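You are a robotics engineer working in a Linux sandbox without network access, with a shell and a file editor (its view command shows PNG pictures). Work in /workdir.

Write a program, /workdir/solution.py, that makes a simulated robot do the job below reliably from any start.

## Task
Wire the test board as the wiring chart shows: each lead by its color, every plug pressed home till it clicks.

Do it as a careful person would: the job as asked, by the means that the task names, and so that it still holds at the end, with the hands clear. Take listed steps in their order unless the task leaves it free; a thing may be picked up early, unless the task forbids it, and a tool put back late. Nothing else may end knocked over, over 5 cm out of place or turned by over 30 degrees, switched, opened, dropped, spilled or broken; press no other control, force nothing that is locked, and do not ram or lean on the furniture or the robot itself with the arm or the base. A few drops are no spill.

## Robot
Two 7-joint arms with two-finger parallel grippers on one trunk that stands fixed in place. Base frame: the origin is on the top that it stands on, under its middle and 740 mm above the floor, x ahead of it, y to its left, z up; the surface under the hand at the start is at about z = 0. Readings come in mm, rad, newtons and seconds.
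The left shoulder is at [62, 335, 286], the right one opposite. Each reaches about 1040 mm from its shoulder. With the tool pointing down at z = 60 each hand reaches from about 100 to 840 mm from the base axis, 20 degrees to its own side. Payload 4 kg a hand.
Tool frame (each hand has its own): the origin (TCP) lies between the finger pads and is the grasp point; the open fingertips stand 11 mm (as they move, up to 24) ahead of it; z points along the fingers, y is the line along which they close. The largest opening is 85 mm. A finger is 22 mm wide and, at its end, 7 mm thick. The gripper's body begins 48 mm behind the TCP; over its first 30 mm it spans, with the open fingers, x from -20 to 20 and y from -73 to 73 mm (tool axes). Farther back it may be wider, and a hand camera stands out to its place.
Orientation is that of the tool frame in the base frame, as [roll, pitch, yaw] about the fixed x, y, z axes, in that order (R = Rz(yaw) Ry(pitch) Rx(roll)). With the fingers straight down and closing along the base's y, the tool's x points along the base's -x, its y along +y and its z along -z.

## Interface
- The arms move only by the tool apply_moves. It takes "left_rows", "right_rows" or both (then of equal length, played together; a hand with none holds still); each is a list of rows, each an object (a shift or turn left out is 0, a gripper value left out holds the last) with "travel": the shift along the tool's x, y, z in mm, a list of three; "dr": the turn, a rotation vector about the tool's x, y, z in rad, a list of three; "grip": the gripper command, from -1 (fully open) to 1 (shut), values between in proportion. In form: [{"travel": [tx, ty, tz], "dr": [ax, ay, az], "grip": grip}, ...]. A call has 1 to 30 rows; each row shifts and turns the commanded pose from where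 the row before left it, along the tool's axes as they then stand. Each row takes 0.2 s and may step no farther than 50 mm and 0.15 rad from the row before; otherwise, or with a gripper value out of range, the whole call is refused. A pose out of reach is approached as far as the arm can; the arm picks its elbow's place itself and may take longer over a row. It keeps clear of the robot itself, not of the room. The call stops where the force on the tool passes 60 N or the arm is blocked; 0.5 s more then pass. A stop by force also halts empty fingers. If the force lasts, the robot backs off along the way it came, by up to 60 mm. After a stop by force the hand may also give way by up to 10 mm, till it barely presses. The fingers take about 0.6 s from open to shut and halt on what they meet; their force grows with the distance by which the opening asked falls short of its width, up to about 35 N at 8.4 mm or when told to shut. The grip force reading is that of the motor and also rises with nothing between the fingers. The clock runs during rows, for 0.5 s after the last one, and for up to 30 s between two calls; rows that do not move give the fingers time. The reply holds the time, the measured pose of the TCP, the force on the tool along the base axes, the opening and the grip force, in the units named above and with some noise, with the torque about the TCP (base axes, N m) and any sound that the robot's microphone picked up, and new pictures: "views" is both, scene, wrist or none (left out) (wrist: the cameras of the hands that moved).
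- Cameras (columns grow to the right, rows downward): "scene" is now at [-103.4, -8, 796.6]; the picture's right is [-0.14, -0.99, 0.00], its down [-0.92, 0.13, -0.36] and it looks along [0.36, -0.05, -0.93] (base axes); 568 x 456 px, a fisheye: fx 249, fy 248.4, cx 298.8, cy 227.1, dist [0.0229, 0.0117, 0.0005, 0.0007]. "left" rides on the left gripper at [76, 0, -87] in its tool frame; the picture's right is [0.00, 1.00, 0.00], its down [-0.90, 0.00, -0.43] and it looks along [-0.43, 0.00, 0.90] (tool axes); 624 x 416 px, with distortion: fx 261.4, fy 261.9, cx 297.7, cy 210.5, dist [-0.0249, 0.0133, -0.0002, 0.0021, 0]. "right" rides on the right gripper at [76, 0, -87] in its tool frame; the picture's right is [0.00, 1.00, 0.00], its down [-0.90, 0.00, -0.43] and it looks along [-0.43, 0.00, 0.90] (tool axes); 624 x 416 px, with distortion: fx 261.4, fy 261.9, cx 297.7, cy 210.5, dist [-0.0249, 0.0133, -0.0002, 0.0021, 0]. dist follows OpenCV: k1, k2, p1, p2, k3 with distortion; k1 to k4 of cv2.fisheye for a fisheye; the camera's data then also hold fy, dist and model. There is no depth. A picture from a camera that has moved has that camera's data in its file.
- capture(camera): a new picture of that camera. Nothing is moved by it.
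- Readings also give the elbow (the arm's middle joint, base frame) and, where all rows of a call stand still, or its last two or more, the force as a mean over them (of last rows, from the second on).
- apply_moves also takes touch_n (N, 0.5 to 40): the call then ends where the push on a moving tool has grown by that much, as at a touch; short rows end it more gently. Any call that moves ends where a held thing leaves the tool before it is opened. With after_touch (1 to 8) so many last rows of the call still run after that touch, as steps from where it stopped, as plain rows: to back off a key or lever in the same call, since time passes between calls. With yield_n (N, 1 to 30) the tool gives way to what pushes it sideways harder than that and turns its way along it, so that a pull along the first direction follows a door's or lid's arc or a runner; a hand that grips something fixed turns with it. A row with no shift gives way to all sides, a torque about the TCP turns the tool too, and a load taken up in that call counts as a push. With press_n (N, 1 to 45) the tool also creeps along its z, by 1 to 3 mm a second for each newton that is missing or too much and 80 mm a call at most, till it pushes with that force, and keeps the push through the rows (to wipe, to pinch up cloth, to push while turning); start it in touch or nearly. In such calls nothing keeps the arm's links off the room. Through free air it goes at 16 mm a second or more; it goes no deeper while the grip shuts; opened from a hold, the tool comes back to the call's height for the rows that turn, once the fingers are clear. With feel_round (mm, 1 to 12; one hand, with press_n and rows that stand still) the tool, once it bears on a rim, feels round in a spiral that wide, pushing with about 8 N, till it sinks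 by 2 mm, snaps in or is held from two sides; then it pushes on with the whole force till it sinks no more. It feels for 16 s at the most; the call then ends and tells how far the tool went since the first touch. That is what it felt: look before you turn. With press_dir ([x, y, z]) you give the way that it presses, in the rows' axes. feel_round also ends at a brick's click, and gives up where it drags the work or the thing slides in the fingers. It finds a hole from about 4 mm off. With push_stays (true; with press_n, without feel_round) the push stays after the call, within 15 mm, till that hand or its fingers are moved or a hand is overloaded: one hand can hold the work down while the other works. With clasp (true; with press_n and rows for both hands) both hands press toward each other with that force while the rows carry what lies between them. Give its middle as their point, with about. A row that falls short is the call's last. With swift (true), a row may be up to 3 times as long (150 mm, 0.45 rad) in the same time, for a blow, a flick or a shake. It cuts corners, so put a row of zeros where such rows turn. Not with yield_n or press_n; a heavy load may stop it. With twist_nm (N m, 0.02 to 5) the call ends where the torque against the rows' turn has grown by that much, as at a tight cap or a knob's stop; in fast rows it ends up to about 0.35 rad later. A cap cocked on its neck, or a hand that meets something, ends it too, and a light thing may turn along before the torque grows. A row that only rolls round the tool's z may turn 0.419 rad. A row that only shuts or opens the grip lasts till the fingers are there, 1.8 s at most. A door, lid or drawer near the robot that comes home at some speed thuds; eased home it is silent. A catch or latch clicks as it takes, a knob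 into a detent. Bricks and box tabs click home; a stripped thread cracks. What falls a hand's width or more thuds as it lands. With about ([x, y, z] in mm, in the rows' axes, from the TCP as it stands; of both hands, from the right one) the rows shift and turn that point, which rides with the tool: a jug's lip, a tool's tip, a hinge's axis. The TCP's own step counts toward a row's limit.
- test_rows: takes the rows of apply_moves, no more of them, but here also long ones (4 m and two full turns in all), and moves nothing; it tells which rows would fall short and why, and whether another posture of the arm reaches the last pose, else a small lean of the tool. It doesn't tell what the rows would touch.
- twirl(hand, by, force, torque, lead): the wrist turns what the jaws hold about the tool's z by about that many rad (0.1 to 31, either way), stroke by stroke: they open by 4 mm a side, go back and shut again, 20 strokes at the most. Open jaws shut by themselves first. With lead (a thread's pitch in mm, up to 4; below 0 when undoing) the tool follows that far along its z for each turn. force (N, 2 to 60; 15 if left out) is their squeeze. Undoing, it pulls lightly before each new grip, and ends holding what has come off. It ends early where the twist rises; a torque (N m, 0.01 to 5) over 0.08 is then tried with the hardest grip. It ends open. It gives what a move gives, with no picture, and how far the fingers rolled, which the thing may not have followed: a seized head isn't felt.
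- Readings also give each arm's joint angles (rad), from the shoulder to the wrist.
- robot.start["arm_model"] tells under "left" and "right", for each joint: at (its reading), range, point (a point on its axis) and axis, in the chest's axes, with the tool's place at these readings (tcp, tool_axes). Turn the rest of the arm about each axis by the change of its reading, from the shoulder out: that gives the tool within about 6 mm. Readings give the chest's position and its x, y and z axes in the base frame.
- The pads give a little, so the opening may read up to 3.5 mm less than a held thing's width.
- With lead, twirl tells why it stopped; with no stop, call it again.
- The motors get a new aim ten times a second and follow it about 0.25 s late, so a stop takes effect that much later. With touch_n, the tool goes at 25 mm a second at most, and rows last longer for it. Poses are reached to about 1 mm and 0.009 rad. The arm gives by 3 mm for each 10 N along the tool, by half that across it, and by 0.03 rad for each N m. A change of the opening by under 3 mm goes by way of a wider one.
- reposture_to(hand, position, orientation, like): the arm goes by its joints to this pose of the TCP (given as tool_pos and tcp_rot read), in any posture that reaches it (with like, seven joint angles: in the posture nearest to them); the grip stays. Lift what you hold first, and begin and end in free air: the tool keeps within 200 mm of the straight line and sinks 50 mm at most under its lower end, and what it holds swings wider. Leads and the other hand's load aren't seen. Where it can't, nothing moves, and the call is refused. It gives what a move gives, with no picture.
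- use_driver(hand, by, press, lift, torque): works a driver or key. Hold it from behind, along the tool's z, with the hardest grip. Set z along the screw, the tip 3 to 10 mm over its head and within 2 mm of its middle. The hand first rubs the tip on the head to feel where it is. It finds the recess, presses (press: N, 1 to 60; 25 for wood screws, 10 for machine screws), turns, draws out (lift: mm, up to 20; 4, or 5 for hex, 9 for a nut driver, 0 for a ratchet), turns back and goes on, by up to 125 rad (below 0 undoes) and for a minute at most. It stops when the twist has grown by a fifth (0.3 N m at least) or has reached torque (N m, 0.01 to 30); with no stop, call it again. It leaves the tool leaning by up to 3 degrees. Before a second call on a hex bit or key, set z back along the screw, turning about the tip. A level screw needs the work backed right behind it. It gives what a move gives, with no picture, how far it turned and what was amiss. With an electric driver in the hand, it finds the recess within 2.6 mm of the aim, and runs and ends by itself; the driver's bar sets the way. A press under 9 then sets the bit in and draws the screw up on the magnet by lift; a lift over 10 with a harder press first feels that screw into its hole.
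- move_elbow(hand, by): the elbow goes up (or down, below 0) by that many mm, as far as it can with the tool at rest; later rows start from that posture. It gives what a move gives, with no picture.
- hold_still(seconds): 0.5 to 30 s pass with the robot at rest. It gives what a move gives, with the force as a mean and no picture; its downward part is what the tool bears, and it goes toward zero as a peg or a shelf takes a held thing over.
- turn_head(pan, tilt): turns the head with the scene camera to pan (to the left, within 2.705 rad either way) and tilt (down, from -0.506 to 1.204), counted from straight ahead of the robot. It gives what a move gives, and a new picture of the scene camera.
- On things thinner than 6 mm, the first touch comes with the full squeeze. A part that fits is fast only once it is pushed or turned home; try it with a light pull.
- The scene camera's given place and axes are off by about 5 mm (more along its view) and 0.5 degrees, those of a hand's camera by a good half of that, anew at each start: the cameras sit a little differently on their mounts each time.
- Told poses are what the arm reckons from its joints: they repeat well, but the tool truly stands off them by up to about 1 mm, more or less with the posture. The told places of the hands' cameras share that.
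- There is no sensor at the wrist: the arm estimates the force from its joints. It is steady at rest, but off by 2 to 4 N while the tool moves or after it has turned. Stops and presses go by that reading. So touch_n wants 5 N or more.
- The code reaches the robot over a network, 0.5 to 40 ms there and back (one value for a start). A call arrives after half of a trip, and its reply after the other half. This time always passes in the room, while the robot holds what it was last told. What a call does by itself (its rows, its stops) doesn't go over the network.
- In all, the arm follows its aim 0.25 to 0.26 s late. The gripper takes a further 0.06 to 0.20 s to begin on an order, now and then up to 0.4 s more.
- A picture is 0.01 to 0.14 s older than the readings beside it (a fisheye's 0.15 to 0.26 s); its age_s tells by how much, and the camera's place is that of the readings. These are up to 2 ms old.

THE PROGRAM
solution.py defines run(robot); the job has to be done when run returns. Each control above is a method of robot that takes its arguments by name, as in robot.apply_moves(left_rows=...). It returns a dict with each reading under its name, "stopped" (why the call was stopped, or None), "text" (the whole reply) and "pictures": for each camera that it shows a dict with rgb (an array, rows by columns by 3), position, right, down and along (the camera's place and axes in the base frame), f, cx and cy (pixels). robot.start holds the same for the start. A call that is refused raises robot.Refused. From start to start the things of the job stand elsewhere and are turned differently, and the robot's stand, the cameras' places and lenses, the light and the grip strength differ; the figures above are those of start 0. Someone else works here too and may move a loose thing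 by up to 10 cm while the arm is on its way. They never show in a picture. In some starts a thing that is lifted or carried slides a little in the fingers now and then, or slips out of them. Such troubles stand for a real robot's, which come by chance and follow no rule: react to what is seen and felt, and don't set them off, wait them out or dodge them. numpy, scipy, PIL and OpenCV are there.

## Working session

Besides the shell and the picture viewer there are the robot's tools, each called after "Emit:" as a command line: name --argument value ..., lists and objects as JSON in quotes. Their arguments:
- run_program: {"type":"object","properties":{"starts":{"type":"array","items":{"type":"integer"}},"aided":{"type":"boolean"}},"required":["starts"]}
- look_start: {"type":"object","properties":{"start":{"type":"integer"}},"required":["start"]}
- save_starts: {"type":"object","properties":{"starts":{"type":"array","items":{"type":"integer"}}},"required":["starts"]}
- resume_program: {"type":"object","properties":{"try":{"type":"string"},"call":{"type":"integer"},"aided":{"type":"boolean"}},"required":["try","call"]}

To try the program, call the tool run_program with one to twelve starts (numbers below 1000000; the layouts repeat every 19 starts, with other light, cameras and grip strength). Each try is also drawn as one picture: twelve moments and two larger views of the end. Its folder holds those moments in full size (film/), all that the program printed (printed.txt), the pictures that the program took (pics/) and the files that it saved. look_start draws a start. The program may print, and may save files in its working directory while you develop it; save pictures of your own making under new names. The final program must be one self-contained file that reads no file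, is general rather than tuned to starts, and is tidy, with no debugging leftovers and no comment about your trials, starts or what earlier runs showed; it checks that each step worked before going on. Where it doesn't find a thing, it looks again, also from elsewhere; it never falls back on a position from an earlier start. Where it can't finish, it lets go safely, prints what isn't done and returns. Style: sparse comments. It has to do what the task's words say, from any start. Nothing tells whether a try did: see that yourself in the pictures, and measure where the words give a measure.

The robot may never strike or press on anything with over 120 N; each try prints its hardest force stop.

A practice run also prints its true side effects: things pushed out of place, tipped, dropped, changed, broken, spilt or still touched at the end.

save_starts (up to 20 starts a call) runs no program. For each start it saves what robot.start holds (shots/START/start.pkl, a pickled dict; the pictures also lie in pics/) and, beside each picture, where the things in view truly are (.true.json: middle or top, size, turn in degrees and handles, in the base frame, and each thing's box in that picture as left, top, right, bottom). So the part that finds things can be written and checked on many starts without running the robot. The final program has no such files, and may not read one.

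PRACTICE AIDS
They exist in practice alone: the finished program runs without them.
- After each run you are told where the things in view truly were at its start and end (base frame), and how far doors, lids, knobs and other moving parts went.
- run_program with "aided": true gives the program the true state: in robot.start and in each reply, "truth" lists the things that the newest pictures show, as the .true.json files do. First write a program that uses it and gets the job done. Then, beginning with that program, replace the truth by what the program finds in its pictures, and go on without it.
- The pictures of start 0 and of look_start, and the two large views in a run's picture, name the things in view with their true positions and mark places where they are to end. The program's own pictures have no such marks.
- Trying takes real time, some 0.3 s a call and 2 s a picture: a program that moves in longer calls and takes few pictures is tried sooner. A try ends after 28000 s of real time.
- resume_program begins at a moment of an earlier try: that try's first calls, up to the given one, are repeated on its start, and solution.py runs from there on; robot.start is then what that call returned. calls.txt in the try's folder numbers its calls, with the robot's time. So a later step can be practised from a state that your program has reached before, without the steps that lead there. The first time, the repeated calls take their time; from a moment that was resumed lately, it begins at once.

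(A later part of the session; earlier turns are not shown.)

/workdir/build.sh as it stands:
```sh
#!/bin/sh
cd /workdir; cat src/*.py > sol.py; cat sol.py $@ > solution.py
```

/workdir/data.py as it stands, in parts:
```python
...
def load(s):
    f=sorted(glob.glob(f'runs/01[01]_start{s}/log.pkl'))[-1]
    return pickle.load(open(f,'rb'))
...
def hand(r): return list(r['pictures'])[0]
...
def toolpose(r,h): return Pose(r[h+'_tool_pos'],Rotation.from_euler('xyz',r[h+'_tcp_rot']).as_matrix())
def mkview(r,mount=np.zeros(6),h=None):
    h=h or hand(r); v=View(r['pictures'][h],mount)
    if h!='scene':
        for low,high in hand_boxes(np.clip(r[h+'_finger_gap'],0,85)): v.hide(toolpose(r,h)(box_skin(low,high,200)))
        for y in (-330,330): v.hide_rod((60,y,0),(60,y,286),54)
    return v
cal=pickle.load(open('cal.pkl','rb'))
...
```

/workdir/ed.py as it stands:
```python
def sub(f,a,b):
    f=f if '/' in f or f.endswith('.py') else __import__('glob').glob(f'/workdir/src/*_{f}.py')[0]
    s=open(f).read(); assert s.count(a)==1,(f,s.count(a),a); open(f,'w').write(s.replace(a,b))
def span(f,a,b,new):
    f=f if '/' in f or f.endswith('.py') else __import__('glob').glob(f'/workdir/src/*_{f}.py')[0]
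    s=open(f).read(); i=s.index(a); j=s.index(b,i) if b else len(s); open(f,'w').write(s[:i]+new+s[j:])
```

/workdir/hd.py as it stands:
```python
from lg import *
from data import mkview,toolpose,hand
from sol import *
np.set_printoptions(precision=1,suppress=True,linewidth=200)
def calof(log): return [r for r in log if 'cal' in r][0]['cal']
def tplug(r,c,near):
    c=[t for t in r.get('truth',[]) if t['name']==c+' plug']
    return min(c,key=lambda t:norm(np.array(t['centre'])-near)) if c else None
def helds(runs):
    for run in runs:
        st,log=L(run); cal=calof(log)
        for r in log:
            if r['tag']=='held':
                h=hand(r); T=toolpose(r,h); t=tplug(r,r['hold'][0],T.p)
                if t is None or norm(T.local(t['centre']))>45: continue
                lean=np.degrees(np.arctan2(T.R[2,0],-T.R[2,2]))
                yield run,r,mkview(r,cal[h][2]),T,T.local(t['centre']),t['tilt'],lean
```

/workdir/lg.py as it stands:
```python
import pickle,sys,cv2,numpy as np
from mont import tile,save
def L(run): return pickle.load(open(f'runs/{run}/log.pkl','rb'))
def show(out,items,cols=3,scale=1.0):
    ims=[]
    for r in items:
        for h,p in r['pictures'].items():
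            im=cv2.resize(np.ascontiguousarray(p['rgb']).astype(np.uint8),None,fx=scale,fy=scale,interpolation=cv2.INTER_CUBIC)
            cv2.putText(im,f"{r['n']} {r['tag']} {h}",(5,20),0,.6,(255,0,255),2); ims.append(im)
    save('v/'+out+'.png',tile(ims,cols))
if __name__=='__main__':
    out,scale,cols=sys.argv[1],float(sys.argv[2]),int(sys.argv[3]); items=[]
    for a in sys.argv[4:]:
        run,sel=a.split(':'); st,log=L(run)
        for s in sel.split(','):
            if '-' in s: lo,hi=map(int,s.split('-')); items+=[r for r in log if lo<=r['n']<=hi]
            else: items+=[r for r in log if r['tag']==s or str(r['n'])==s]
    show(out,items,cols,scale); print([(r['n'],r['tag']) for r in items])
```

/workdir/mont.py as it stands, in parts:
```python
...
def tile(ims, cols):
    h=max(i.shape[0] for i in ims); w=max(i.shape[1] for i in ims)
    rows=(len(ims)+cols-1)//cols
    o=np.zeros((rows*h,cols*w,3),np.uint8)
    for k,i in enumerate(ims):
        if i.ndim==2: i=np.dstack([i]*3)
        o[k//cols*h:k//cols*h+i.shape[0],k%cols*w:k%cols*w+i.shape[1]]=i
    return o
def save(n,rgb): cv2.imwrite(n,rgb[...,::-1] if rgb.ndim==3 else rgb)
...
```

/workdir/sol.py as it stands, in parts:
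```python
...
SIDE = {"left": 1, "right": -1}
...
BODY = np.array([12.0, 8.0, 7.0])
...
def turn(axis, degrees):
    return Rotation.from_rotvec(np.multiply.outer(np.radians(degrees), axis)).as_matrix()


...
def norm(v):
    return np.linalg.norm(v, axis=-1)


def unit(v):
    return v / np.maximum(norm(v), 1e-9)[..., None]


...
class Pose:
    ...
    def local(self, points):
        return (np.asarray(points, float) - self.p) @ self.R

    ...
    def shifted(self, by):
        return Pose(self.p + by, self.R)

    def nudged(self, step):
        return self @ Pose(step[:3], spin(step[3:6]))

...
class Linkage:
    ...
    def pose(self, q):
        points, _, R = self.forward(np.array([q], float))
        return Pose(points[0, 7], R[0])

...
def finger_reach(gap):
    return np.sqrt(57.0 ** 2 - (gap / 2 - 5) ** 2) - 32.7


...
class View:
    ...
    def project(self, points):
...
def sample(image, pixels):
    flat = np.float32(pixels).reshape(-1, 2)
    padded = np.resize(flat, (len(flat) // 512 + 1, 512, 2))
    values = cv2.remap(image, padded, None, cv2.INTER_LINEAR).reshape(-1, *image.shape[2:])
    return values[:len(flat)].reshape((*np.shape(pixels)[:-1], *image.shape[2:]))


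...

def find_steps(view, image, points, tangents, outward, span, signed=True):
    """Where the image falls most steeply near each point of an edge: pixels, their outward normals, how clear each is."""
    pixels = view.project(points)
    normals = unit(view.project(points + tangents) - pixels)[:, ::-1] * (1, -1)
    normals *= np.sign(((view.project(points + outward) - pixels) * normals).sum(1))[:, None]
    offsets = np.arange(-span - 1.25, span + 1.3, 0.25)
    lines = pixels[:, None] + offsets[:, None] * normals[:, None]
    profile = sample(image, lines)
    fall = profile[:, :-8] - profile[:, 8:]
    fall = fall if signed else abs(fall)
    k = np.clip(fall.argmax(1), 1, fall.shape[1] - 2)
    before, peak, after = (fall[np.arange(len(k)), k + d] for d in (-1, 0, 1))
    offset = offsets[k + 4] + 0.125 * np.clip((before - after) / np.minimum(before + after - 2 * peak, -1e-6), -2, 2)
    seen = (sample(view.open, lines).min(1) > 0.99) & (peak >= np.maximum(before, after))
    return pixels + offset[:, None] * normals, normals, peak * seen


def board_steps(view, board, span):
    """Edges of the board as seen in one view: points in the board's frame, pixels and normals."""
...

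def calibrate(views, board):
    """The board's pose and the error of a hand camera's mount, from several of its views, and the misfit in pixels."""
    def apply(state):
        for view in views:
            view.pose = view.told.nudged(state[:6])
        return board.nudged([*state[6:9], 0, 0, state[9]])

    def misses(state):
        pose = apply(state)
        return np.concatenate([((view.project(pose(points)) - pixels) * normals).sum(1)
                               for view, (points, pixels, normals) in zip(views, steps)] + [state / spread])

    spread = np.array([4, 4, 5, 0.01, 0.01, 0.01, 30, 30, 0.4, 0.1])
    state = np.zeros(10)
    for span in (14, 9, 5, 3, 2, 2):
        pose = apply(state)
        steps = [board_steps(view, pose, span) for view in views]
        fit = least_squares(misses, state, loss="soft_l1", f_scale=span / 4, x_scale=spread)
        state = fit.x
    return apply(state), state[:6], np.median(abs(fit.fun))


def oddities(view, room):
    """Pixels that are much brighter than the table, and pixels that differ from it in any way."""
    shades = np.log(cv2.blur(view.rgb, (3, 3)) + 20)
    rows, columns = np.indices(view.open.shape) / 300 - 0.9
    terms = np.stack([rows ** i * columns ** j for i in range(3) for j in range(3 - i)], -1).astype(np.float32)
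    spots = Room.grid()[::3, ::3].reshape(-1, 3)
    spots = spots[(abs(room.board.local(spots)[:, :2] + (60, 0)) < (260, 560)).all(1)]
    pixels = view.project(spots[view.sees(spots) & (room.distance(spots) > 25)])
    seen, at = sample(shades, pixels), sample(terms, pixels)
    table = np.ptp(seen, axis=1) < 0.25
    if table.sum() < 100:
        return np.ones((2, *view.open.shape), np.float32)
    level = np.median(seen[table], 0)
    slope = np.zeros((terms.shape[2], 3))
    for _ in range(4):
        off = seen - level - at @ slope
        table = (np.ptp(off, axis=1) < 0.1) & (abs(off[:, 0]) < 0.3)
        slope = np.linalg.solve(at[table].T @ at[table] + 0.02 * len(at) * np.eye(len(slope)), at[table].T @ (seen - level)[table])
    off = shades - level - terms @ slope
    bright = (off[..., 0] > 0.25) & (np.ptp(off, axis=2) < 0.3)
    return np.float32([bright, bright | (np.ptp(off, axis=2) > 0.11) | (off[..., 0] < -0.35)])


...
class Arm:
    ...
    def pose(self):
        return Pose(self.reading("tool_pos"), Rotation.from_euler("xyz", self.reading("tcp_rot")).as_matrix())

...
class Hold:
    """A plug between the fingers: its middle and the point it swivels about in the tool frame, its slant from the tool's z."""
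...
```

```bash
cd /workdir && cat > t_h.py <<'E'
from hd import *
def hold_edges(view,tool,hold,W=(1,1.5,0.7,0.4,0.4)):
    """rows"""
    thick=BODY[2] if hold.wide else BODY[1]; half=BODY[1] if hold.wide else BODY[2]
    image=np.log(view.rgb+15)
    slope=cv2.Sobel(image,cv2.CV_32F,0,1,ksize=1)
    dx,dz,ds=np.mgrid[-9:9.1:0.5,-9:9.1:1,-20:41:2].reshape(3,-1)
    R=turn(Y,hold.slant+ds)@np.array([[0,0,1],[0,-1,0],[1,0,0.]]); mid=hold.middle+np.c_[dx,0*dx,dz]
    eye=tool.local(view.pose.p); sight=unit((hold.middle-eye)*(1,0,1)); out=np.cross(Y,sight)
    rnd=2.5 if hold.colour=='red' else 1.5
    def edge(x,z,r,ys):
        P=mid+R@np.array([x,0,z])+r*out
        px=view.project(tool(P[:,None]+np.outer(ys,Y)))
        g=norm(sample(slope,px).mean(1))
        return g/(g+0.25)
    py=np.array([-.5,0,.5])*hold.prong[1]*(0.4 if hold.colour=='red' else 1)
    tip=(BODY[0]+2*hold.prong[0]-rnd,hold.prong[2]-rnd)
    E=[edge(*tip,rnd,py)-0.7*np.max([edge(*tip,rnd-d,py) for d in (1.5,2.2,3)],0),
       edge(10.7,thick-1.3,1.3,[-5,-2,2,5]),
       edge(-10.7,1.3-thick,-1.3,[-5.3,5.3]),edge(-11.5,thick-.5,0,[-4,0,4]),edge(-23,2.3,0,[0])]
    d=np.c_[dx,0*dx,dz]
    prior=(d@sight/6)**2+(d@out/16)**2+((ds-4)/50)**2
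    S=np.dot(W,E)-prior; k=S.argmax()
    return mid[k],hold.slant+ds[k],[round(float(e[k]),2) for e in E]
R=['012_start0','012_start3','012_start8']
res=[]
for run,r,v,T,m,tilt,lean in helds(R):
    hold=Hold(*r['hold']); mid,s,E=hold_edges(v,T,hold)
    ts=tilt-lean
    tip=Hold(hold.colour,m,ts,0,hold.wide).tip; tip1=Hold(hold.colour,mid,s,0,hold.wide).tip
    print(run[-1],hand(r)[0],r['n'],hold.colour[0],int(hold.wide),f'{hold.slant:.0f} true {ts:.0f} fit {s:.0f}',(mid-m)[[0,2]],'tip',(hold.tip-tip)[[0,2]],(tip1-tip)[[0,2]],E)
    if hold.slant<10: res.append([s-ts,*(tip1-tip)[[0,2]],*(hold.tip-tip)[[0,2]]])
print(np.mean(res,0),np.std(res,0))
for run in R: print({h:(c[0],c[2]*(1,1,1,1e3,1e3,1e3)) for h,c in calof(L(run)[1]).items()})
E
python3 t_h.py
```

```text
0 l 59 b 1 44 true 45 fit 42 [-3.1 -0.7] tip [-1.9 -1.4] [-4.   0.2] [0.63, 0.66, 0.65, 0.63, 0.47]
0 l 71 b 1 8 true 11 fit 8 [ 0.1 -1.4] tip [-1.7 -2.2] [-1.2 -1.2] [0.59, 0.58, 0.53, 0.55, 0.52]
0 l 74 b 1 8 true 11 fit 12 [-1.  -0.6] tip [-1.7 -2.4] [-0.6 -0.7] [0.5, 0.53, 0.39, 0.32, 0.54]
0 l 103 b 1 52 true 40 fit 40 [-4.   0.3] tip [-0.  -3.3] [-4.   0.3] [0.67, 0.74, 0.4, 0.62, 0.6]
0 l 118 b 1 8 true 4 fit 4 [-2.5  0.4] tip [-1.4 -1.7] [-2.5  0.4] [0.37, 0.57, 0.82, 0.49, 0.55]
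0 l 121 b 1 8 true 12 fit 6 [-1.9 -0.4] tip [-5.1 -1.1] [-4.4  0. ] [0.38, 0.43, 0.81, 0.41, 0.64]
0 r 143 w 1 44 true 44 fit 46 [-2.1  0.5] tip [-0.6  0.5] [-1.5 -0.1] [0.78, 0.32, 0.41, 0.49, 0.42]
0 r 156 w 1 8 true 9 fit 8 [-0.4 -1.2] tip [-0.8 -0.2] [-0.8 -1.2] [0.58, 0.78, 0.61, 0.34, 0.69]
0 r 160 w 1 8 true 9 fit 18 [3.8 1.8] tip [-1.1 -0.1] [7.5 0.9] [0.62, 0.77, 0.18, 0.11, 0.09]
0 r 202 w 0 44 true 27 fit 60 [ 1.9 -1.9] tip [ 9.7 -6. ] [ 11.8 -11.3] [-0.08, 0.62, 0.36, 0.08, 0.56]
0 r 215 w 0 8 true 20 fit 20 [-0.8 -3.2] tip [-2.7 -1. ] [-0.8 -3.2] [0.38, 0.68, 0.49, 0.42, 0.4]
0 r 219 w 0 8 true 20 fit 18 [ 0.5 -4.6] tip [-2.3 -1.4] [-0.2 -4.4] [0.42, 0.66, 0.4, 0.56, 0.6]
0 r 241 r 1 44 true 44 fit 38 [-0.4  1. ] tip [0.2 0.9] [-2.   2.4] [0.4, 0.68, 0.67, 0.7, 0.51]
0 r 254 r 1 8 true 9 fit -2 [0.7 0.4] tip [-0.2  0.4] [-3.4  0.6] [0.53, 0.7, 0.77, 0.09, 0.16]
0 r 258 r 1 8 true 9 fit 4 [-0.  -0.3] tip [ 0.1 -0.2] [-1.9 -0.1] [0.26, 0.66, 0.6, 0.64, 0.7]
0 r 286 r 1 60 true 49 fit 52 [-0.3  2.1] tip [ 2.  -0.2] [0.4 1.2] [0.07, 0.71, 0.82, 0.67, 0.37]
0 r 300 r 1 8 true 18 fit 22 [-0.7  1.8] tip [-4.7  1.6] [0.7 1.3] [0.44, 0.63, 0.86, 0.73, 0.24]
0 r 303 r 1 8 true 19 fit 22 [-0.8  1.4] tip [-5.2  1.3] [0.2 1. ] [0.02, 0.63, 0.84, 0.5, 0.69]
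0 l 326 y 1 44 true 45 fit 44 [-4.1 -0.4] tip [-3.9 -2.1] [-4.4 -0.1] [0.65, 0.67, 0.55, 0.66, 0.52]
0 l 339 y 1 8 true 8 fit 6 [-0.5 -3.7] tip [-1.5 -4.7] [-1.4 -3.5] [0.39, 0.67, 0.6, 0.6, 0.6]
0 l 342 y 1 8 true 9 fit 8 [-0.5 -2.4] tip [-1.9 -3.4] [-0.9 -2.4] [0.52, 0.53, 0.57, 0.52, 0.55]
0 r 380 g 1 44 true 44 fit 44 [-2.5  0.9] tip [-0.9 -1.1] [-2.4  0.9] [0.69, 0.77, 0.74, 0.64, 0.52]
0 r 393 g 1 8 true 7 fit 6 [ 0.1 -1.3] tip [ 0.5 -1.3] [-0.3 -1.2] [0.52, 0.51, 0.83, 0.5, 0.67]
0 r 396 g 1 8 true 9 fit 12 [ 0.2 -1.8] tip [-0.1 -0.7] [ 1.6 -2. ] [0.64, 0.73, 0.35, 0.57, 0.28]
0 r 417 g 1 52 true 53 fit 48 [-1.8  0.8] tip [-2.5  0. ] [-3.   2.3] [0.73, 0.78, 0.8, 0.48, 0.4]
0 r 431 g 1 8 true 9 fit 8 [-1.3  0.5] tip [-1.1 -1.4] [-1.6  0.6] [0.62, 0.53, 0.86, 0.47, 0.67]
0 r 435 g 1 8 true 8 fit 22 [3.4 0.7] tip [-0.7 -1.3] [ 9.  -0.8] [0.56, 0.7, 0.34, 0.39, 0.63]
3 l 58 b 1 44 true 44 fit 42 [-2.7  0.7] tip [-1.2 -1.3] [-3.3  1.3] [0.62, 0.75, 0.57, 0.6, 0.41]
3 l 71 b 1 8 true 25 fit 24 [-1.  -1.7] tip [-7.3  0.3] [-1.4 -1.5] [0.5, 0.62, 0.52, 0.59, 0.45]
3 l 74 b 1 8 true 25 fit 24 [-1.8 -0.9] tip [-8.2  0.1] [-2.3 -0.7] [0.63, 0.65, 0.62, 0.49, 0.62]
3 l 96 b 1 44 true 45 fit 40 [-2.3  0.8] tip [-1.2  0.1] [-3.9  2.3] [0.63, 0.73, 0.35, 0.62, 0.42]
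3 l 109 b 1 8 true 12 fit 10 [-0.1 -0.4] tip [-1.7 -1.1] [-0.9 -0.3] [0.45, 0.58, 0.7, 0.48, 0.62]
3 l 112 b 1 8 true 12 fit 12 [0.2 0.2] tip [-1.9 -0.6] [0.3 0.1] [0.41, 0.47, 0.72, 0.52, 0.58]
3 r 134 w 1 44 true 28 fit 24 [-0.7 -3.8] tip [ 8.7 -6.7] [-2.2 -3. ] [0.5, 0.63, 0.53, 0.63, 0.34]
3 r 147 w 1 8 true 28 fit 24 [-0.4 -3.7] tip [-5.8 -1.1] [-1.9 -3. ] [0.42, 0.5, 0.13, 0.37, 0.42]
3 r 151 w 1 8 true 28 fit 24 [-0.6 -2. ] tip [-6.1 -0.4] [-2.2 -1.2] [0.66, 0.6, 0.31, 0.53, 0.54]
3 r 186 w 0 44 true 48 fit 58 [-2.5 -1.5] tip [-1.6  0.6] [ 0.1 -5. ] [0.41, 0.53, 0.04, 0.4, 0.51]
3 r 199 w 0 8 true 33 fit 30 [-3.4 -0. ] tip [-10.1   3.6] [-4.5  0.6] [0.24, 0.48, 0.47, 0.42, 0.61]
3 r 203 w 0 8 true 33 fit 32 [-0.4 -0.1] tip [-9.1  3.6] [-0.8  0.2] [0.51, 0.55, 0.17, 0.71, 0.6]
3 r 228 r 1 44 true 44 fit 38 [-2.3  0.5] tip [-0.8 -1.5] [-3.9  2. ] [0.2, 0.7, 0.57, 0.71, 0.55]
3 r 241 r 1 8 true 20 fit 20 [-0.9 -1.3] tip [-5.2 -1.2] [-1.  -1.3] [0.37, 0.54, 0.65, 0.68, 0.21]
3 r 245 r 1 8 true 20 fit 20 [-0.8  0.2] tip [-5.1 -0.7] [-0.8  0.2] [0.53, 0.51, 0.54, 0.63, 0.72]
3 r 281 r 1 36 true 33 fit 38 [-1.6 -0.5] tip [-1.1 -1.3] [ 0.  -1.7] [0.38, 0.69, 0.5, 0.43, 0.11]
3 r 295 r 1 8 true 22 fit 22 [-1.1  0.3] tip [-7.6  0.6] [-1.2  0.3] [0.48, 0.56, 0.81, 0.66, 0.48]
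3 r 298 r 1 8 true 22 fit 20 [-1.8  1.7] tip [-7.7  1. ] [-2.4  2. ] [0.33, 0.57, 0.81, 0.55, 0.69]
3 l 330 y 1 52 true 52 fit 50 [-1.  -1.2] tip [-1.  -1.2] [-1.5 -0.6] [0.69, 0.71, 0.58, 0.52, 0.2]
3 l 343 y 1 8 true 9 fit 6 [ 1.1 -2. ] tip [ 0.6 -2. ] [-0.2 -1.9] [0.38, 0.7, 0.61, 0.55, 0.61]
3 l 346 y 1 8 true 9 fit 8 [ 0.8 -1.8] tip [ 0.4 -1.8] [ 0.4 -1.8] [0.47, 0.58, 0.63, 0.42, 0.68]
3 l 368 y 0 52 true 45 fit 52 [-1.6  0.3] tip [ 1.4 -1.9] [ 0.4 -1.9] [0.55, 0.67, 0.67, 0.52, 0.42]
3 l 383 y 0 8 true 17 fit 18 [-1.7 -1.5] tip [-3.3  0.3] [-1.2 -1.7] [0.24, 0.58, 0.56, 0.5, 0.41]
3 l 387 y 0 8 true 17 fit 18 [-0.2 -1. ] tip [-2.9  0.8] [ 0.2 -1.1] [0.51, 0.66, 0.68, 0.26, 0.47]
3 r 410 g 1 44 true 44 fit 42 [-4.1 -0.4] tip [-2.6 -2.5] [-4.7  0.1] [0.73, 0.76, 0.5, 0.59, 0.39]
3 r 423 g 1 8 true 23 fit 20 [-1.6 -2.2] tip [-7.6 -1.5] [-2.8 -1.7] [0.28, 0.61, 0.7, 0.49, 0.68]
3 r 426 g 1 8 true 23 fit 20 [-1.6 -1. ] tip [-7.6 -1.3] [-2.8 -0.5] [0.73, 0.53, 0.41, 0.52, 0.77]
3 r 450 g 1 44 true 38 fit 36 [-2.9 -0.7] tip [-1.1 -4.2] [-3.6 -0.1] [0.77, 0.75, 0.74, 0.66, 0.46]
3 r 464 g 1 8 true 18 fit 14 [-1.1 -2.9] tip [-6.6 -3. ] [-2.7 -2.5] [0.31, 0.42, 0.82, 0.49, 0.67]
3 r 468 g 1 8 true 18 fit 16 [-0.3 -1.9] tip [-5.8 -2.9] [-1.1 -1.6] [0.68, 0.42, 0.39, 0.47, 0.79]
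8 l 65 b 1 44 true 44 fit 42 [-2.2  0.4] tip [-0.7  0.4] [-2.8  0.9] [0.54, 0.7, 0.44, 0.56, 0.4]
8 l 78 b 1 8 true 18 fit 14 [-1.2 -1.6] tip [-4.2  0.3] [-2.7 -1.2] [0.49, 0.61, 0.61, 0.51, 0.64]
8 l 82 b 1 8 true 18 fit 18 [-0.5 -0.1] tip [-5.1  0.8] [-0.5 -0.2] [0.62, 0.63, 0.78, 0.17, 0.49]
8 l 130 b 0 60 true 53 fit 52 [-2.9  1.5] tip [ 0.3 -1. ] [-3.1  1.8] [0.3, 0.7, 0.65, 0.43, 0.3]
8 l 144 b 0 8 true 13 fit 16 [-1.4 -1. ] tip [-1.6  0.4] [-0.3 -1.3] [0.25, 0.63, 0.61, 0.43, 0.63]
8 l 148 b 0 8 true 13 fit 14 [-1.3  0.7] tip [-1.9  1.1] [-0.9  0.6] [0.52, 0.44, 0.68, 0.48, 0.63]
8 r 169 w 1 44 true 44 fit 50 [-4.   0.9] tip [-0.6 -0.1] [-2.4 -0.9] [0.56, 0.35, 0.41, 0.28, 0.34]
8 r 182 w 1 8 true 11 fit 12 [-2.4 -1.3] tip [-1.6 -1.1] [-1.9 -1.4] [0.57, 0.75, 0.59, 0.44, 0.71]
8 r 186 w 1 8 true 12 fit 16 [3.1 2. ] tip [-2.  -0.7] [4.8 1.6] [0.66, 0.79, 0.16, 0.07, 0.16]
8 r 207 w 1 44 true 42 fit 42 [-2.4  0. ] tip [-0.8 -0.5] [-2.4  0. ] [0.38, 0.65, 0.41, 0.3, 0.5]
8 r 220 w 1 8 true 12 fit 12 [-3.3 -1.1] tip [-3.4  0.2] [-3.3 -1.1] [0.6, 0.74, 0.39, 0.4, 0.68]
8 r 224 w 1 8 true 12 fit 10 [-1.8 -0.2] tip [-2.4  0.1] [-2.6 -0. ] [0.6, 0.79, 0.61, 0.38, 0.64]
8 r 243 r 1 52 true 52 fit 50 [-2.1 -0.1] tip [-1.2 -1.1] [-2.6  0.5] [0.48, 0.62, 0.74, 0.7, 0.22]
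8 r 256 r 1 8 true 6 fit -4 [ 0.3 -2. ] tip [ 1.5 -2.1] [-3.4 -1.9] [0.48, 0.79, 0.75, 0.27, 0.2]
8 r 260 r 1 8 true 9 fit 0 [ 0.8 -2.5] tip [ 0.9 -2.5] [-2.5 -2.3] [0.42, 0.69, 0.27, 0.61, 0.73]
8 r 287 r 1 44 true 36 fit 34 [-2.2  1.9] tip [ 0.5 -0. ] [-2.8  2.3] [0.24, 0.65, 0.46, 0.63, 0.64]
8 r 300 r 1 8 true 11 fit 4 [-3.4  0.3] tip [-4.   0.5] [-6.   0.7] [0.37, 0.63, 0.77, 0.61, 0.21]
8 r 303 r 1 8 true 11 fit 16 [-3.3  2. ] tip [-4.4  1.2] [-1.5  1.6] [0.33, 0.74, 0.6, 0.55, 0.68]
8 l 324 y 1 44 true 44 fit 40 [-1.3  0.6] tip [-0.8 -0.4] [-2.6  1.8] [0.59, 0.62, 0.49, 0.66, 0.53]
8 l 337 y 1 8 true 7 fit 4 [-0.6 -0.8] tip [ 0.3 -0.8] [-1.9 -0.6] [0.47, 0.61, 0.71, 0.48, 0.38]
8 l 341 y 1 8 true 9 fit 14 [5.  2.1] tip [ 0.1 -0.8] [7.  1.7] [0.58, 0.63, 0.46, 0.08, 0.36]
8 l 361 y 1 44 true 44 fit 42 [-1.5  0.5] tip [-0.5 -0.5] [-2.1  1. ] [0.6, 0.67, 0.48, 0.59, 0.35]
8 l 376 y 1 8 true 9 fit 8 [-0.1 -1. ] tip [-1.  -1.9] [-0.5 -0.9] [0.39, 0.67, 0.73, 0.5, 0.58]
8 l 380 y 1 8 true 9 fit 10 [-0.2 -0.6] tip [-1.1 -1.5] [ 0.3 -0.7] [0.39, 0.68, 0.62, 0.18, 0.64]
8 r 401 g 1 44 true 44 fit 48 [-2.9 -3.1] tip [-2.8 -3.2] [-1.6 -4.4] [0.72, 0.77, 0.75, 0.67, 0.29]
8 r 414 g 1 8 true 5 fit 6 [ 0.1 -4.6] tip [ 1.4 -4.8] [ 0.6 -4.7] [0.49, 0.61, 0.66, 0.67, 0.38]
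8 r 417 g 1 8 true 11 fit 20 [ 3.  -3.6] tip [-1.7 -4.4] [ 6.7 -4.6] [0.59, 0.65, 0.57, 0.5, 0.33]
8 r 436 g 0 52 true 52 fit 52 [-3.4 -1. ] tip [-3.4 -1.1] [-3.4 -1.1] [0.25, 0.79, 0.62, 0.6, 0.26]
8 r 451 g 0 8 true -1 fit -2 [ 0.1 -1. ] tip [ 4.  -2.3] [-0.2 -1. ] [0.62, 0.6, 0.7, 0.57, 0.59]
8 r 455 g 0 8 true 17 fit 0 [-1.1 -0.5] tip [-3.8 -1.6] [-8.1  0.6] [0.44, 0.64, 0.54, 0.72, 0.72]
[-0.9 -0.8 -0.8 -2.9 -0.8] [4.7 2.9 1.5 3.  1.7]
{'left': (array([360.6, -19.2,   0.6]), array([2.7, 3.3, 0.2, 6.3, 1.3, 4.7])), 'right': (array([359.5, -20.3,   0.7]), array([ 0.7,  2. , -1.6,  0.9, -1.7, -0.3]))}
{'left': (array([359.3, -20.6,  -0.1]), array([ 0.1,  2.1, -0.3, -1.3, -5.5, -3.1])), 'right': (array([362. , -18.4,  -1.2]), array([ 3.8,  1.2, -1.1, -1.7,  5. , -4.1]))}
{'left': (array([358.6,  79.8,   0. ]), array([ 0.3,  3.2, -2.3,  1.4, -3.2,  4.9])), 'right': (array([361. ,  78.8,   0.4]), array([ 0.2,  0. , -2.1, -0.5,  3.2,  1.9]))}
```

```bash
cd /workdir && cat t_cal.py; cat > t_f.py <<'E'
from hd import *
ims=[]
for run in ['012_start0','012_start3','012_start8']:
    st,log=L(run); cal=calof(log)
    for h in ('left','right'):
        rs=[r for r in log if hand(r)==h][4:8]
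        for r in rs[1:3]:
            v=mkview(r,cal[h][2]); T=toolpose(r,h); g=r[h+'_finger_gap']; tip=finger_reach(g)
            c=v.project(T((0,0,20))).astype(int); K=4
            im=cv2.resize(np.ascontiguousarray(r['pictures'][h]['rgb'][c[1]-40:c[1]+50,c[0]-62:c[0]+62]).astype(np.uint8),None,fx=K,fy=K,interpolation=cv2.INTER_CUBIC)
            for s in (1,-1):
                for P in [(x,s*g/2,z) for x in (-11,11) for z in (tip,tip-8,tip-16)]+[(11,s*(g/2+7),z) for z in (tip,tip-8)]:
                    q=(v.project(T(P))-c+(62,40)+.5)*K; cv2.circle(im,tuple(q.astype(int).tolist()),2,(255,0,0),-1)
            ims.append(im)
save('v/a.png',tile(ims,3))
E
python3 t_f.py
```

```text
from data import *
import time
out={}
for s in STARTS:
    st,log=load(s)
    B=find_board(mkview(log[0]))
    for h in SIDE:
        vs=[mkview(r) for r in log if hand(r)==h and r['tag'] in('board',)]
        t=time.process_time()
        b,m,e=calibrate(vs,B); out[s,h]=(b.p,b.R,m)
        print(s,h[0],b.p,round(heading(b.R[:,0]),2),m[:3],np.degrees(m[3:]),round(e,2),round(time.process_time()-t,1))
pickle.dump(out,open('cal.pkl','wb'))
```

View /workdir/v/a.png

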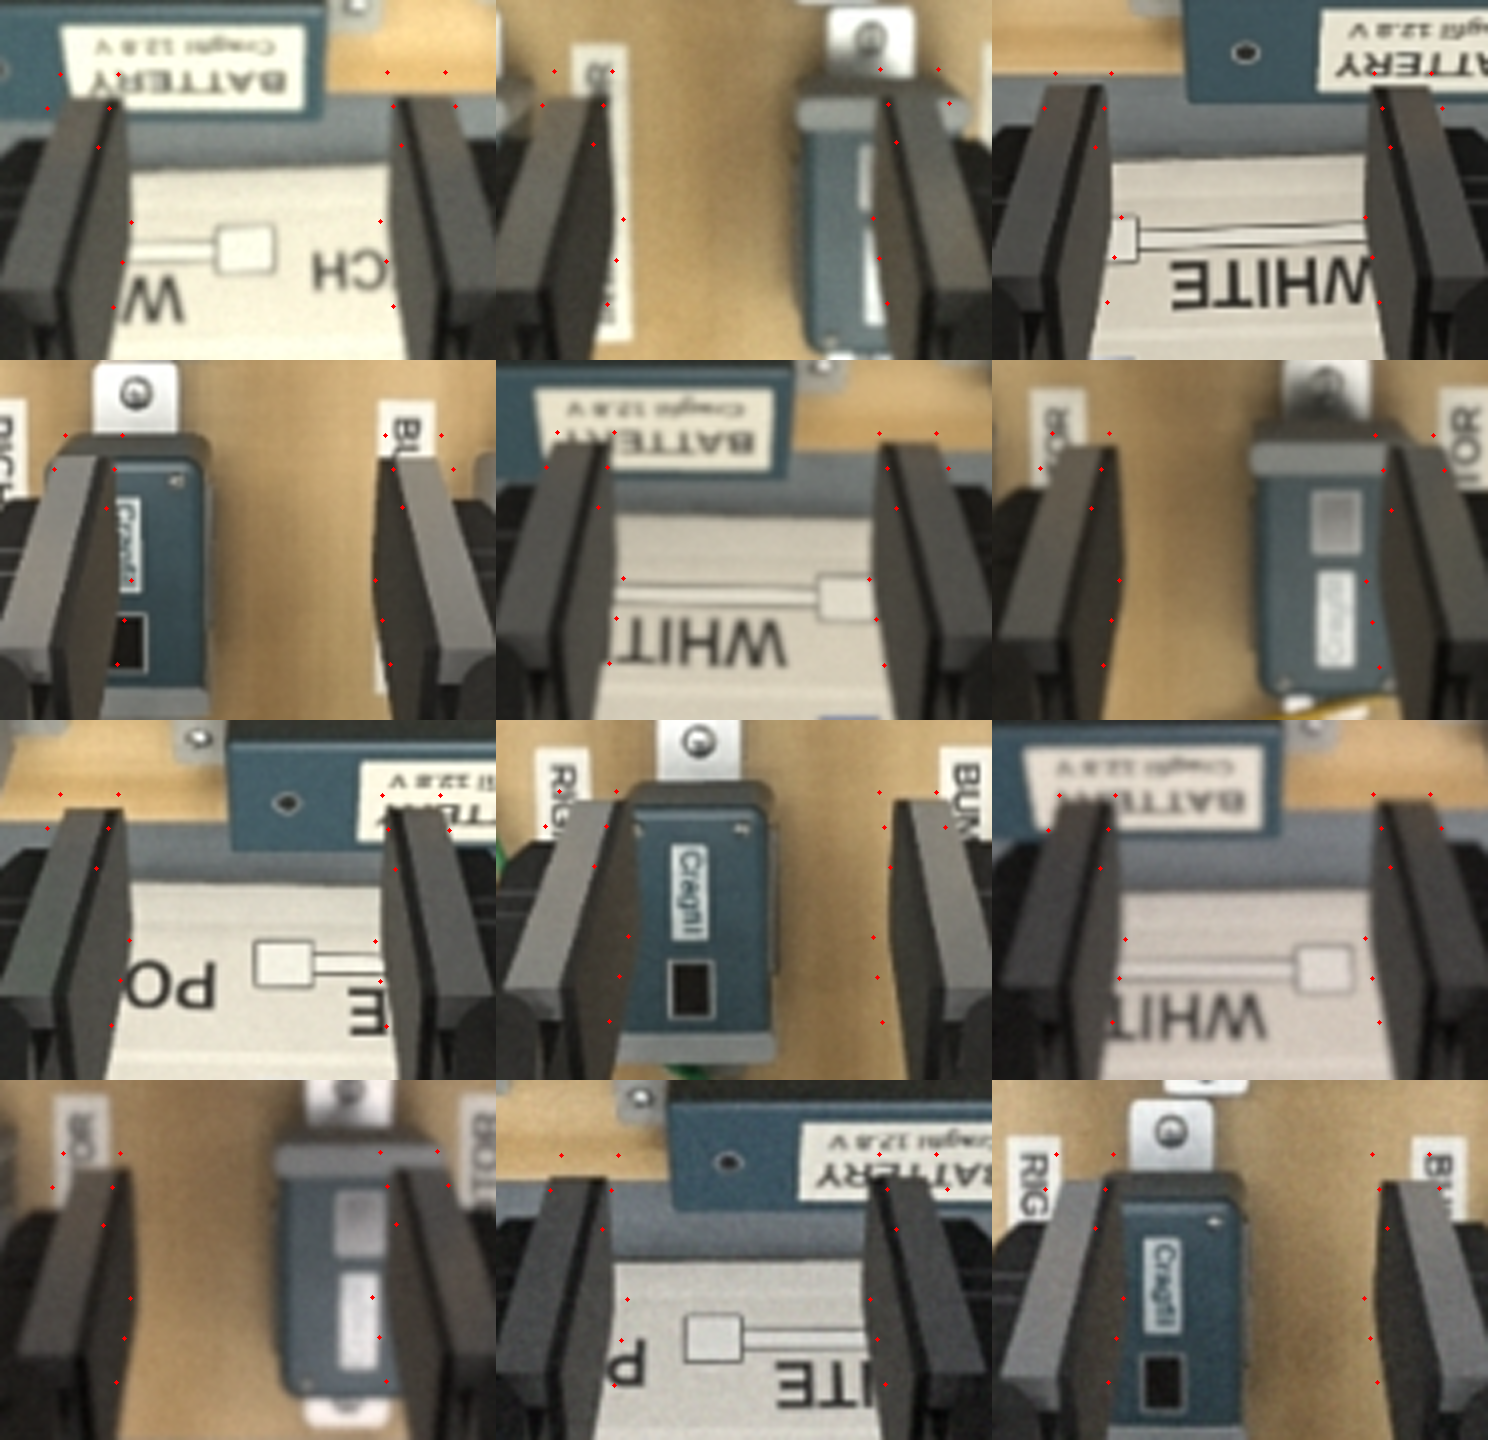

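```bash
cd /workdir && python3 - <<'E'
from ed import *
span('board','def calibrate(','def oddities','''def finger_steps(view, tool, gap, span):
    """Edges of the hand's own fingertips: points in the base frame, pixels and normals."""
    edges = [((-11, side * gap / 2, z), Z, -side * Y) for side in (1, -1) for z in (6, 12, 18)]
    edges += [((FINGER_END, side * (gap / 2 + y), finger_reach(gap)), Y, Z) for side in (1, -1) for y in (1.5, 3.5, 5.5)]
    points, tangents, outward = np.moveaxis(np.array(edges), 1, 0) @ tool.R.T
    pixels, normals, clear = find_steps(view, -np.log(view.rgb.mean(2) + 25), tool.p + points, tangents, outward, span)
    return [part[clear > 0.3] for part in (tool.p + points, pixels, 2 * normals)]


def calibrate(views, tools, gap, board):
    """The board's pose and the error of a hand camera's mount, from several of its views, and the misfit in pixels."""
    def apply(state):
        for view in views:
            view.pose = view.told.nudged(state[:6])
        return board.nudged([*state[6:9], 0, 0, state[9]])

    def misses(state):
        frames = apply(state), Pose((0, 0, 0))
        return np.concatenate([((view.project(frame(points)) - pixels) * normals).sum(1) for view, found in zip(views, steps)
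                               for frame, (points, pixels, normals) in zip(frames, found)] + [state / spread])

    spread = np.array([4, 4, 5, 0.01, 0.01, 0.01, 30, 30, ZSPREAD, 0.1])
    state = np.zeros(10)
    for span in (14, 9, 5, 3, 2, 2):
        pose = apply(state)
        steps = [(board_steps(view, pose, span), finger_steps(view, tool, gap, max(span, 5))) for view, tool in zip(views, tools)]
        fit = least_squares(misses, state, loss="soft_l1", f_scale=span / 4, x_scale=spread)
        state = fit.x
    return apply(state), state[:6], np.median(abs(fit.fun))


''')
E
./build.sh; cat > t_cal.py <<'E'
from hd import *
import data,sol
cases=[]
for s in data.STARTS:
    st,log=data.load(s)
    for h in SIDE: cases.append((s,h,[r for r in log if hand(r)==h and r['tag'] in('board',)],Pose(*data.cal[s,h][:2])))
for run in ['012_start0','012_start3','012_start8']:
    st,log=L(run)
    for h in SIDE: cases.append((run[-1],h,[r for r in log if hand(r)==h][4:8],Pose(*calof(log)[h][:2])))
fs=sol.finger_steps
print([(len(c[2]),c[2][0][c[1]+'_finger_gap']) for c in cases][::3])
for fe,zs in ((None,.4),(None,.1),(10,.4),(8.5,.4),(8.5,.1),(7,.4)):
    sol.FINGER_END=fe or 9; sol.ZSPREAD=zs; sol.finger_steps=fs if fe else lambda *a:[p[:1]*(k<2) for k,p in enumerate(fs(*a))]
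    E=[]
    for s,h,rs,B in cases:
        b,m,e=calibrate([mkview(r) for r in rs],[toolpose(r,h) for r in rs],rs[0][h+'_finger_gap'],B.shifted((5,-4,-B.p[2])))
        E.append([*(b.p-np.round(b.p,-1)),*m[:3],*m[3:]*1e3,e])
    print(fe,zs,np.mean(E,0),np.std(E,0)); print('   ',np.array(E)[-6:,:3].ravel())
E
python3 t_cal.py
```

```text
[(4, 30.4), (4, 29.5), (4, 29.9), (4, 30.3), (4, 29.7), (4, 29.9), (4, 30.0), (4, 30.5), (4, 32.4), (4, 32.3)]
None 0.4 [-0.  -0.1 -0.3  0.5  0.6 -0.  -1.2  0.8  0.9  0.6] [0.9 1.1 0.8 1.9 1.8 2.7 3.3 2.8 3.3 0.1]
    [ 0.6  0.8  0.6 -0.5 -0.3  0.7 -0.7 -0.6 -0.1  2.   1.6 -1.2 -1.3 -0.2  0.1  1.  -1.2  0.4]
None 0.1 [-0.  -0.1 -0.1  0.5  0.7 -0.1 -0.9  0.8  1.1  0.6] [0.8 1.1 0.4 1.9 1.7 2.7 3.3 2.9 3.3 0.1]
    [ 0.6  0.8  0.1 -0.5 -0.3  0.2 -0.7 -0.6 -0.   2.   1.6 -0.6 -1.4 -0.2  0.   1.  -1.2  0. ]
10 0.4 [-0.  -0.1 -0.3  0.4  0.5 -0.  -1.3  0.8  1.   0.6] [0.9 1.1 0.8 1.9 1.7 2.7 3.3 2.8 3.3 0.1]
    [ 0.6  0.8  0.5 -0.5 -0.3  0.7 -0.7 -0.6 -0.1  2.   1.6 -1.4 -1.3 -0.2  0.1  1.  -1.2  0.4]
8.5 0.4 [-0.  -0.1 -0.2  0.5  0.6 -0.1 -1.   0.8  1.1  0.6] [0.9 1.1 0.8 1.9 1.7 2.7 3.2 2.8 3.2 0.1]
    [ 0.6  0.8  0.8 -0.5 -0.3  0.7 -0.7 -0.6 -0.1  2.   1.6 -1.  -1.3 -0.2  0.1  1.  -1.2  0.4]
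8.5 0.1 [-0.  -0.1 -0.1  0.5  0.7 -0.2 -0.9  0.8  1.2  0.6] [0.8 1.1 0.4 1.9 1.7 2.7 3.3 3.  3.2 0.1]
    [ 0.6  0.8  0.1 -0.5 -0.3  0.2 -0.7 -0.6 -0.   2.   1.6 -0.6 -1.4 -0.2  0.   1.  -1.2  0. ]
7 0.4 [-0.  -0.1 -0.2  0.4  0.7 -0.1 -0.9  0.8  1.1  0.6] [0.9 1.1 0.7 1.9 1.7 2.7 3.1 2.8 3.1 0.1]
    [ 0.6  0.8  0.6 -0.5 -0.3  0.7 -0.7 -0.6 -0.1  2.1  1.6 -0.9 -1.3 -0.2  0.1  1.  -1.2  0.4]
```

```bash
cd /workdir && python3 - <<'E'
s=open('t_cal.py').read()
s=s[:s.index('for fe,zs')]+'''
for w in (0,1,3,8):
    sol.FINGER_END=8.5; sol.ZSPREAD=.4; sol.finger_steps=lambda *a:[p*(w if k==2 else 1) for k,p in enumerate(fs(*a))]
    E=[];F=[]
    for s,h,rs,B in cases:
        vs=[mkview(r) for r in rs]; Ts=[toolpose(r,h) for r in rs]; g=rs[0][h+'_finger_gap']
        b,m,e=calibrate(vs,Ts,g,B.shifted((5,-4,-B.p[2])))
        d=[]; bm=[]
        for v,T in zip(vs,Ts):
            P,px,n=fs(v,T,g,6); d+=[np.r_[a,b] for a,b in zip(px-v.project(P),n)]
            P,px,n=board_steps(v,b,2); bm+=list(abs(((px-v.project(b(P)))*n).sum(1)))
        d=np.array(d); side=abs(d[:,2])>1
        F.append([(np.median(d[d[:,2]>1,0])+np.median(d[d[:,2]<-1,0]))/2,np.median(d[~side,1])])
        E.append([*(b.p-np.round(b.p,-1)),*m[:3],*m[3:]*1e3,100*np.median(bm)])
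    print(w,np.mean(E,0),np.std(E,0),np.mean(F,0),np.std(F,0)); print('   ',np.array(F)[-6:].ravel())
'''
open('t_cal2.py','w').write(s)
E
python3 t_cal2.py
```

```text
[(4, 30.4), (4, 29.5), (4, 29.9), (4, 30.3), (4, 29.7), (4, 29.9), (4, 30.0), (4, 30.5), (4, 32.4), (4, 32.3)]Traceback (most recent call last):
  File "/workdir/t_cal2.py", line 23, in <module>
    d=np.array(d); side=abs(d[:,2])>1
                            ~^^^^^
IndexError: too many indices for array: array is 1-dimensional, but 2 were indexed
```

```bash
cd /workdir && python3 - <<'E'
from ed import *
sub('board','def find_steps(view, image, points, tangents, outward, span, signed=True):','def find_steps(view, image, points, tangents, outward, span, signed=True, masked=True):')
sub('board','seen = (sample(view.open, lines).min(1) > 0.99) & (peak','seen = (sample(view.open, lines).min(1) >= 0.99 * masked) & (peak')
sub('board','''    pixels, normals, clear = find_steps(view, -np.log(view.rgb.mean(2) + 25), tool.p + points, tangents, outward, span)''','''    darkness = -np.log(view.rgb.mean(2) + 25)
    pixels, normals, clear = find_steps(view, darkness, tool.p + points, tangents, outward, span, masked=False)''')
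E
./build.sh; sed -i 's/for w in (0,1,3,8)/for w in (0,.5,1,3)/' t_cal2.py; python3 t_cal2.py
```

```text
[(4, 30.4), (4, 29.5), (4, 29.9), (4, 30.3), (4, 29.7), (4, 29.9), (4, 30.0), (4, 30.5), (4, 32.4), (4, 32.3)]
0 [-0.  -0.1 -0.3  0.5  0.6 -0.  -1.2  0.8  0.9 65. ] [0.9 1.1 0.8 1.9 1.8 2.7 3.3 2.8 3.3 7.8] [-0. -1.] [1.1 1.4]
    [-0.4  1.4 -0.6 -1.2  0.1 -2.   1.4 -1.7  1.2 -2.4  0.5  2.1]
0.5 [-0.1 -0.1 -0.   0.5  0.9 -0.2 -0.2  0.8  1.3 64.1] [0.9 1.1 0.6 1.9 1.9 2.8 3.2 2.9 3.3 7.2] [-0.1 -0.4] [0.7 0.7]
    [-0.5  0.5 -0.2 -0.4 -0.1 -0.7  0.4 -0.5  0.4 -1.   0.1  0.8]
1 [-0.1 -0.1  0.1  0.5  1.1 -0.3  0.2  0.7  1.4 63.5] [0.9 1.1 0.6 1.9 2.  2.8 3.3 2.9 3.7 6.9] [-0.1 -0.3] [0.6 0.5]
    [-0.3  0.2 -0.1 -0.1 -0.2 -0.4  0.  -0.   0.2 -0.4  0.3  0.4]
3 [-0.1 -0.1  0.1  0.5  1.2 -0.3  0.5  0.5  1.5 62.8] [0.9 1.1 0.7 1.8 2.  2.8 3.4 3.1 4.2 6.8] [-0.  -0.1] [0.3 0.3]
    [-0.5  0.   0.  -0.  -0.2  0.  -0.1  0.2  0.1 -0.1 -0.5 -0. ]
```

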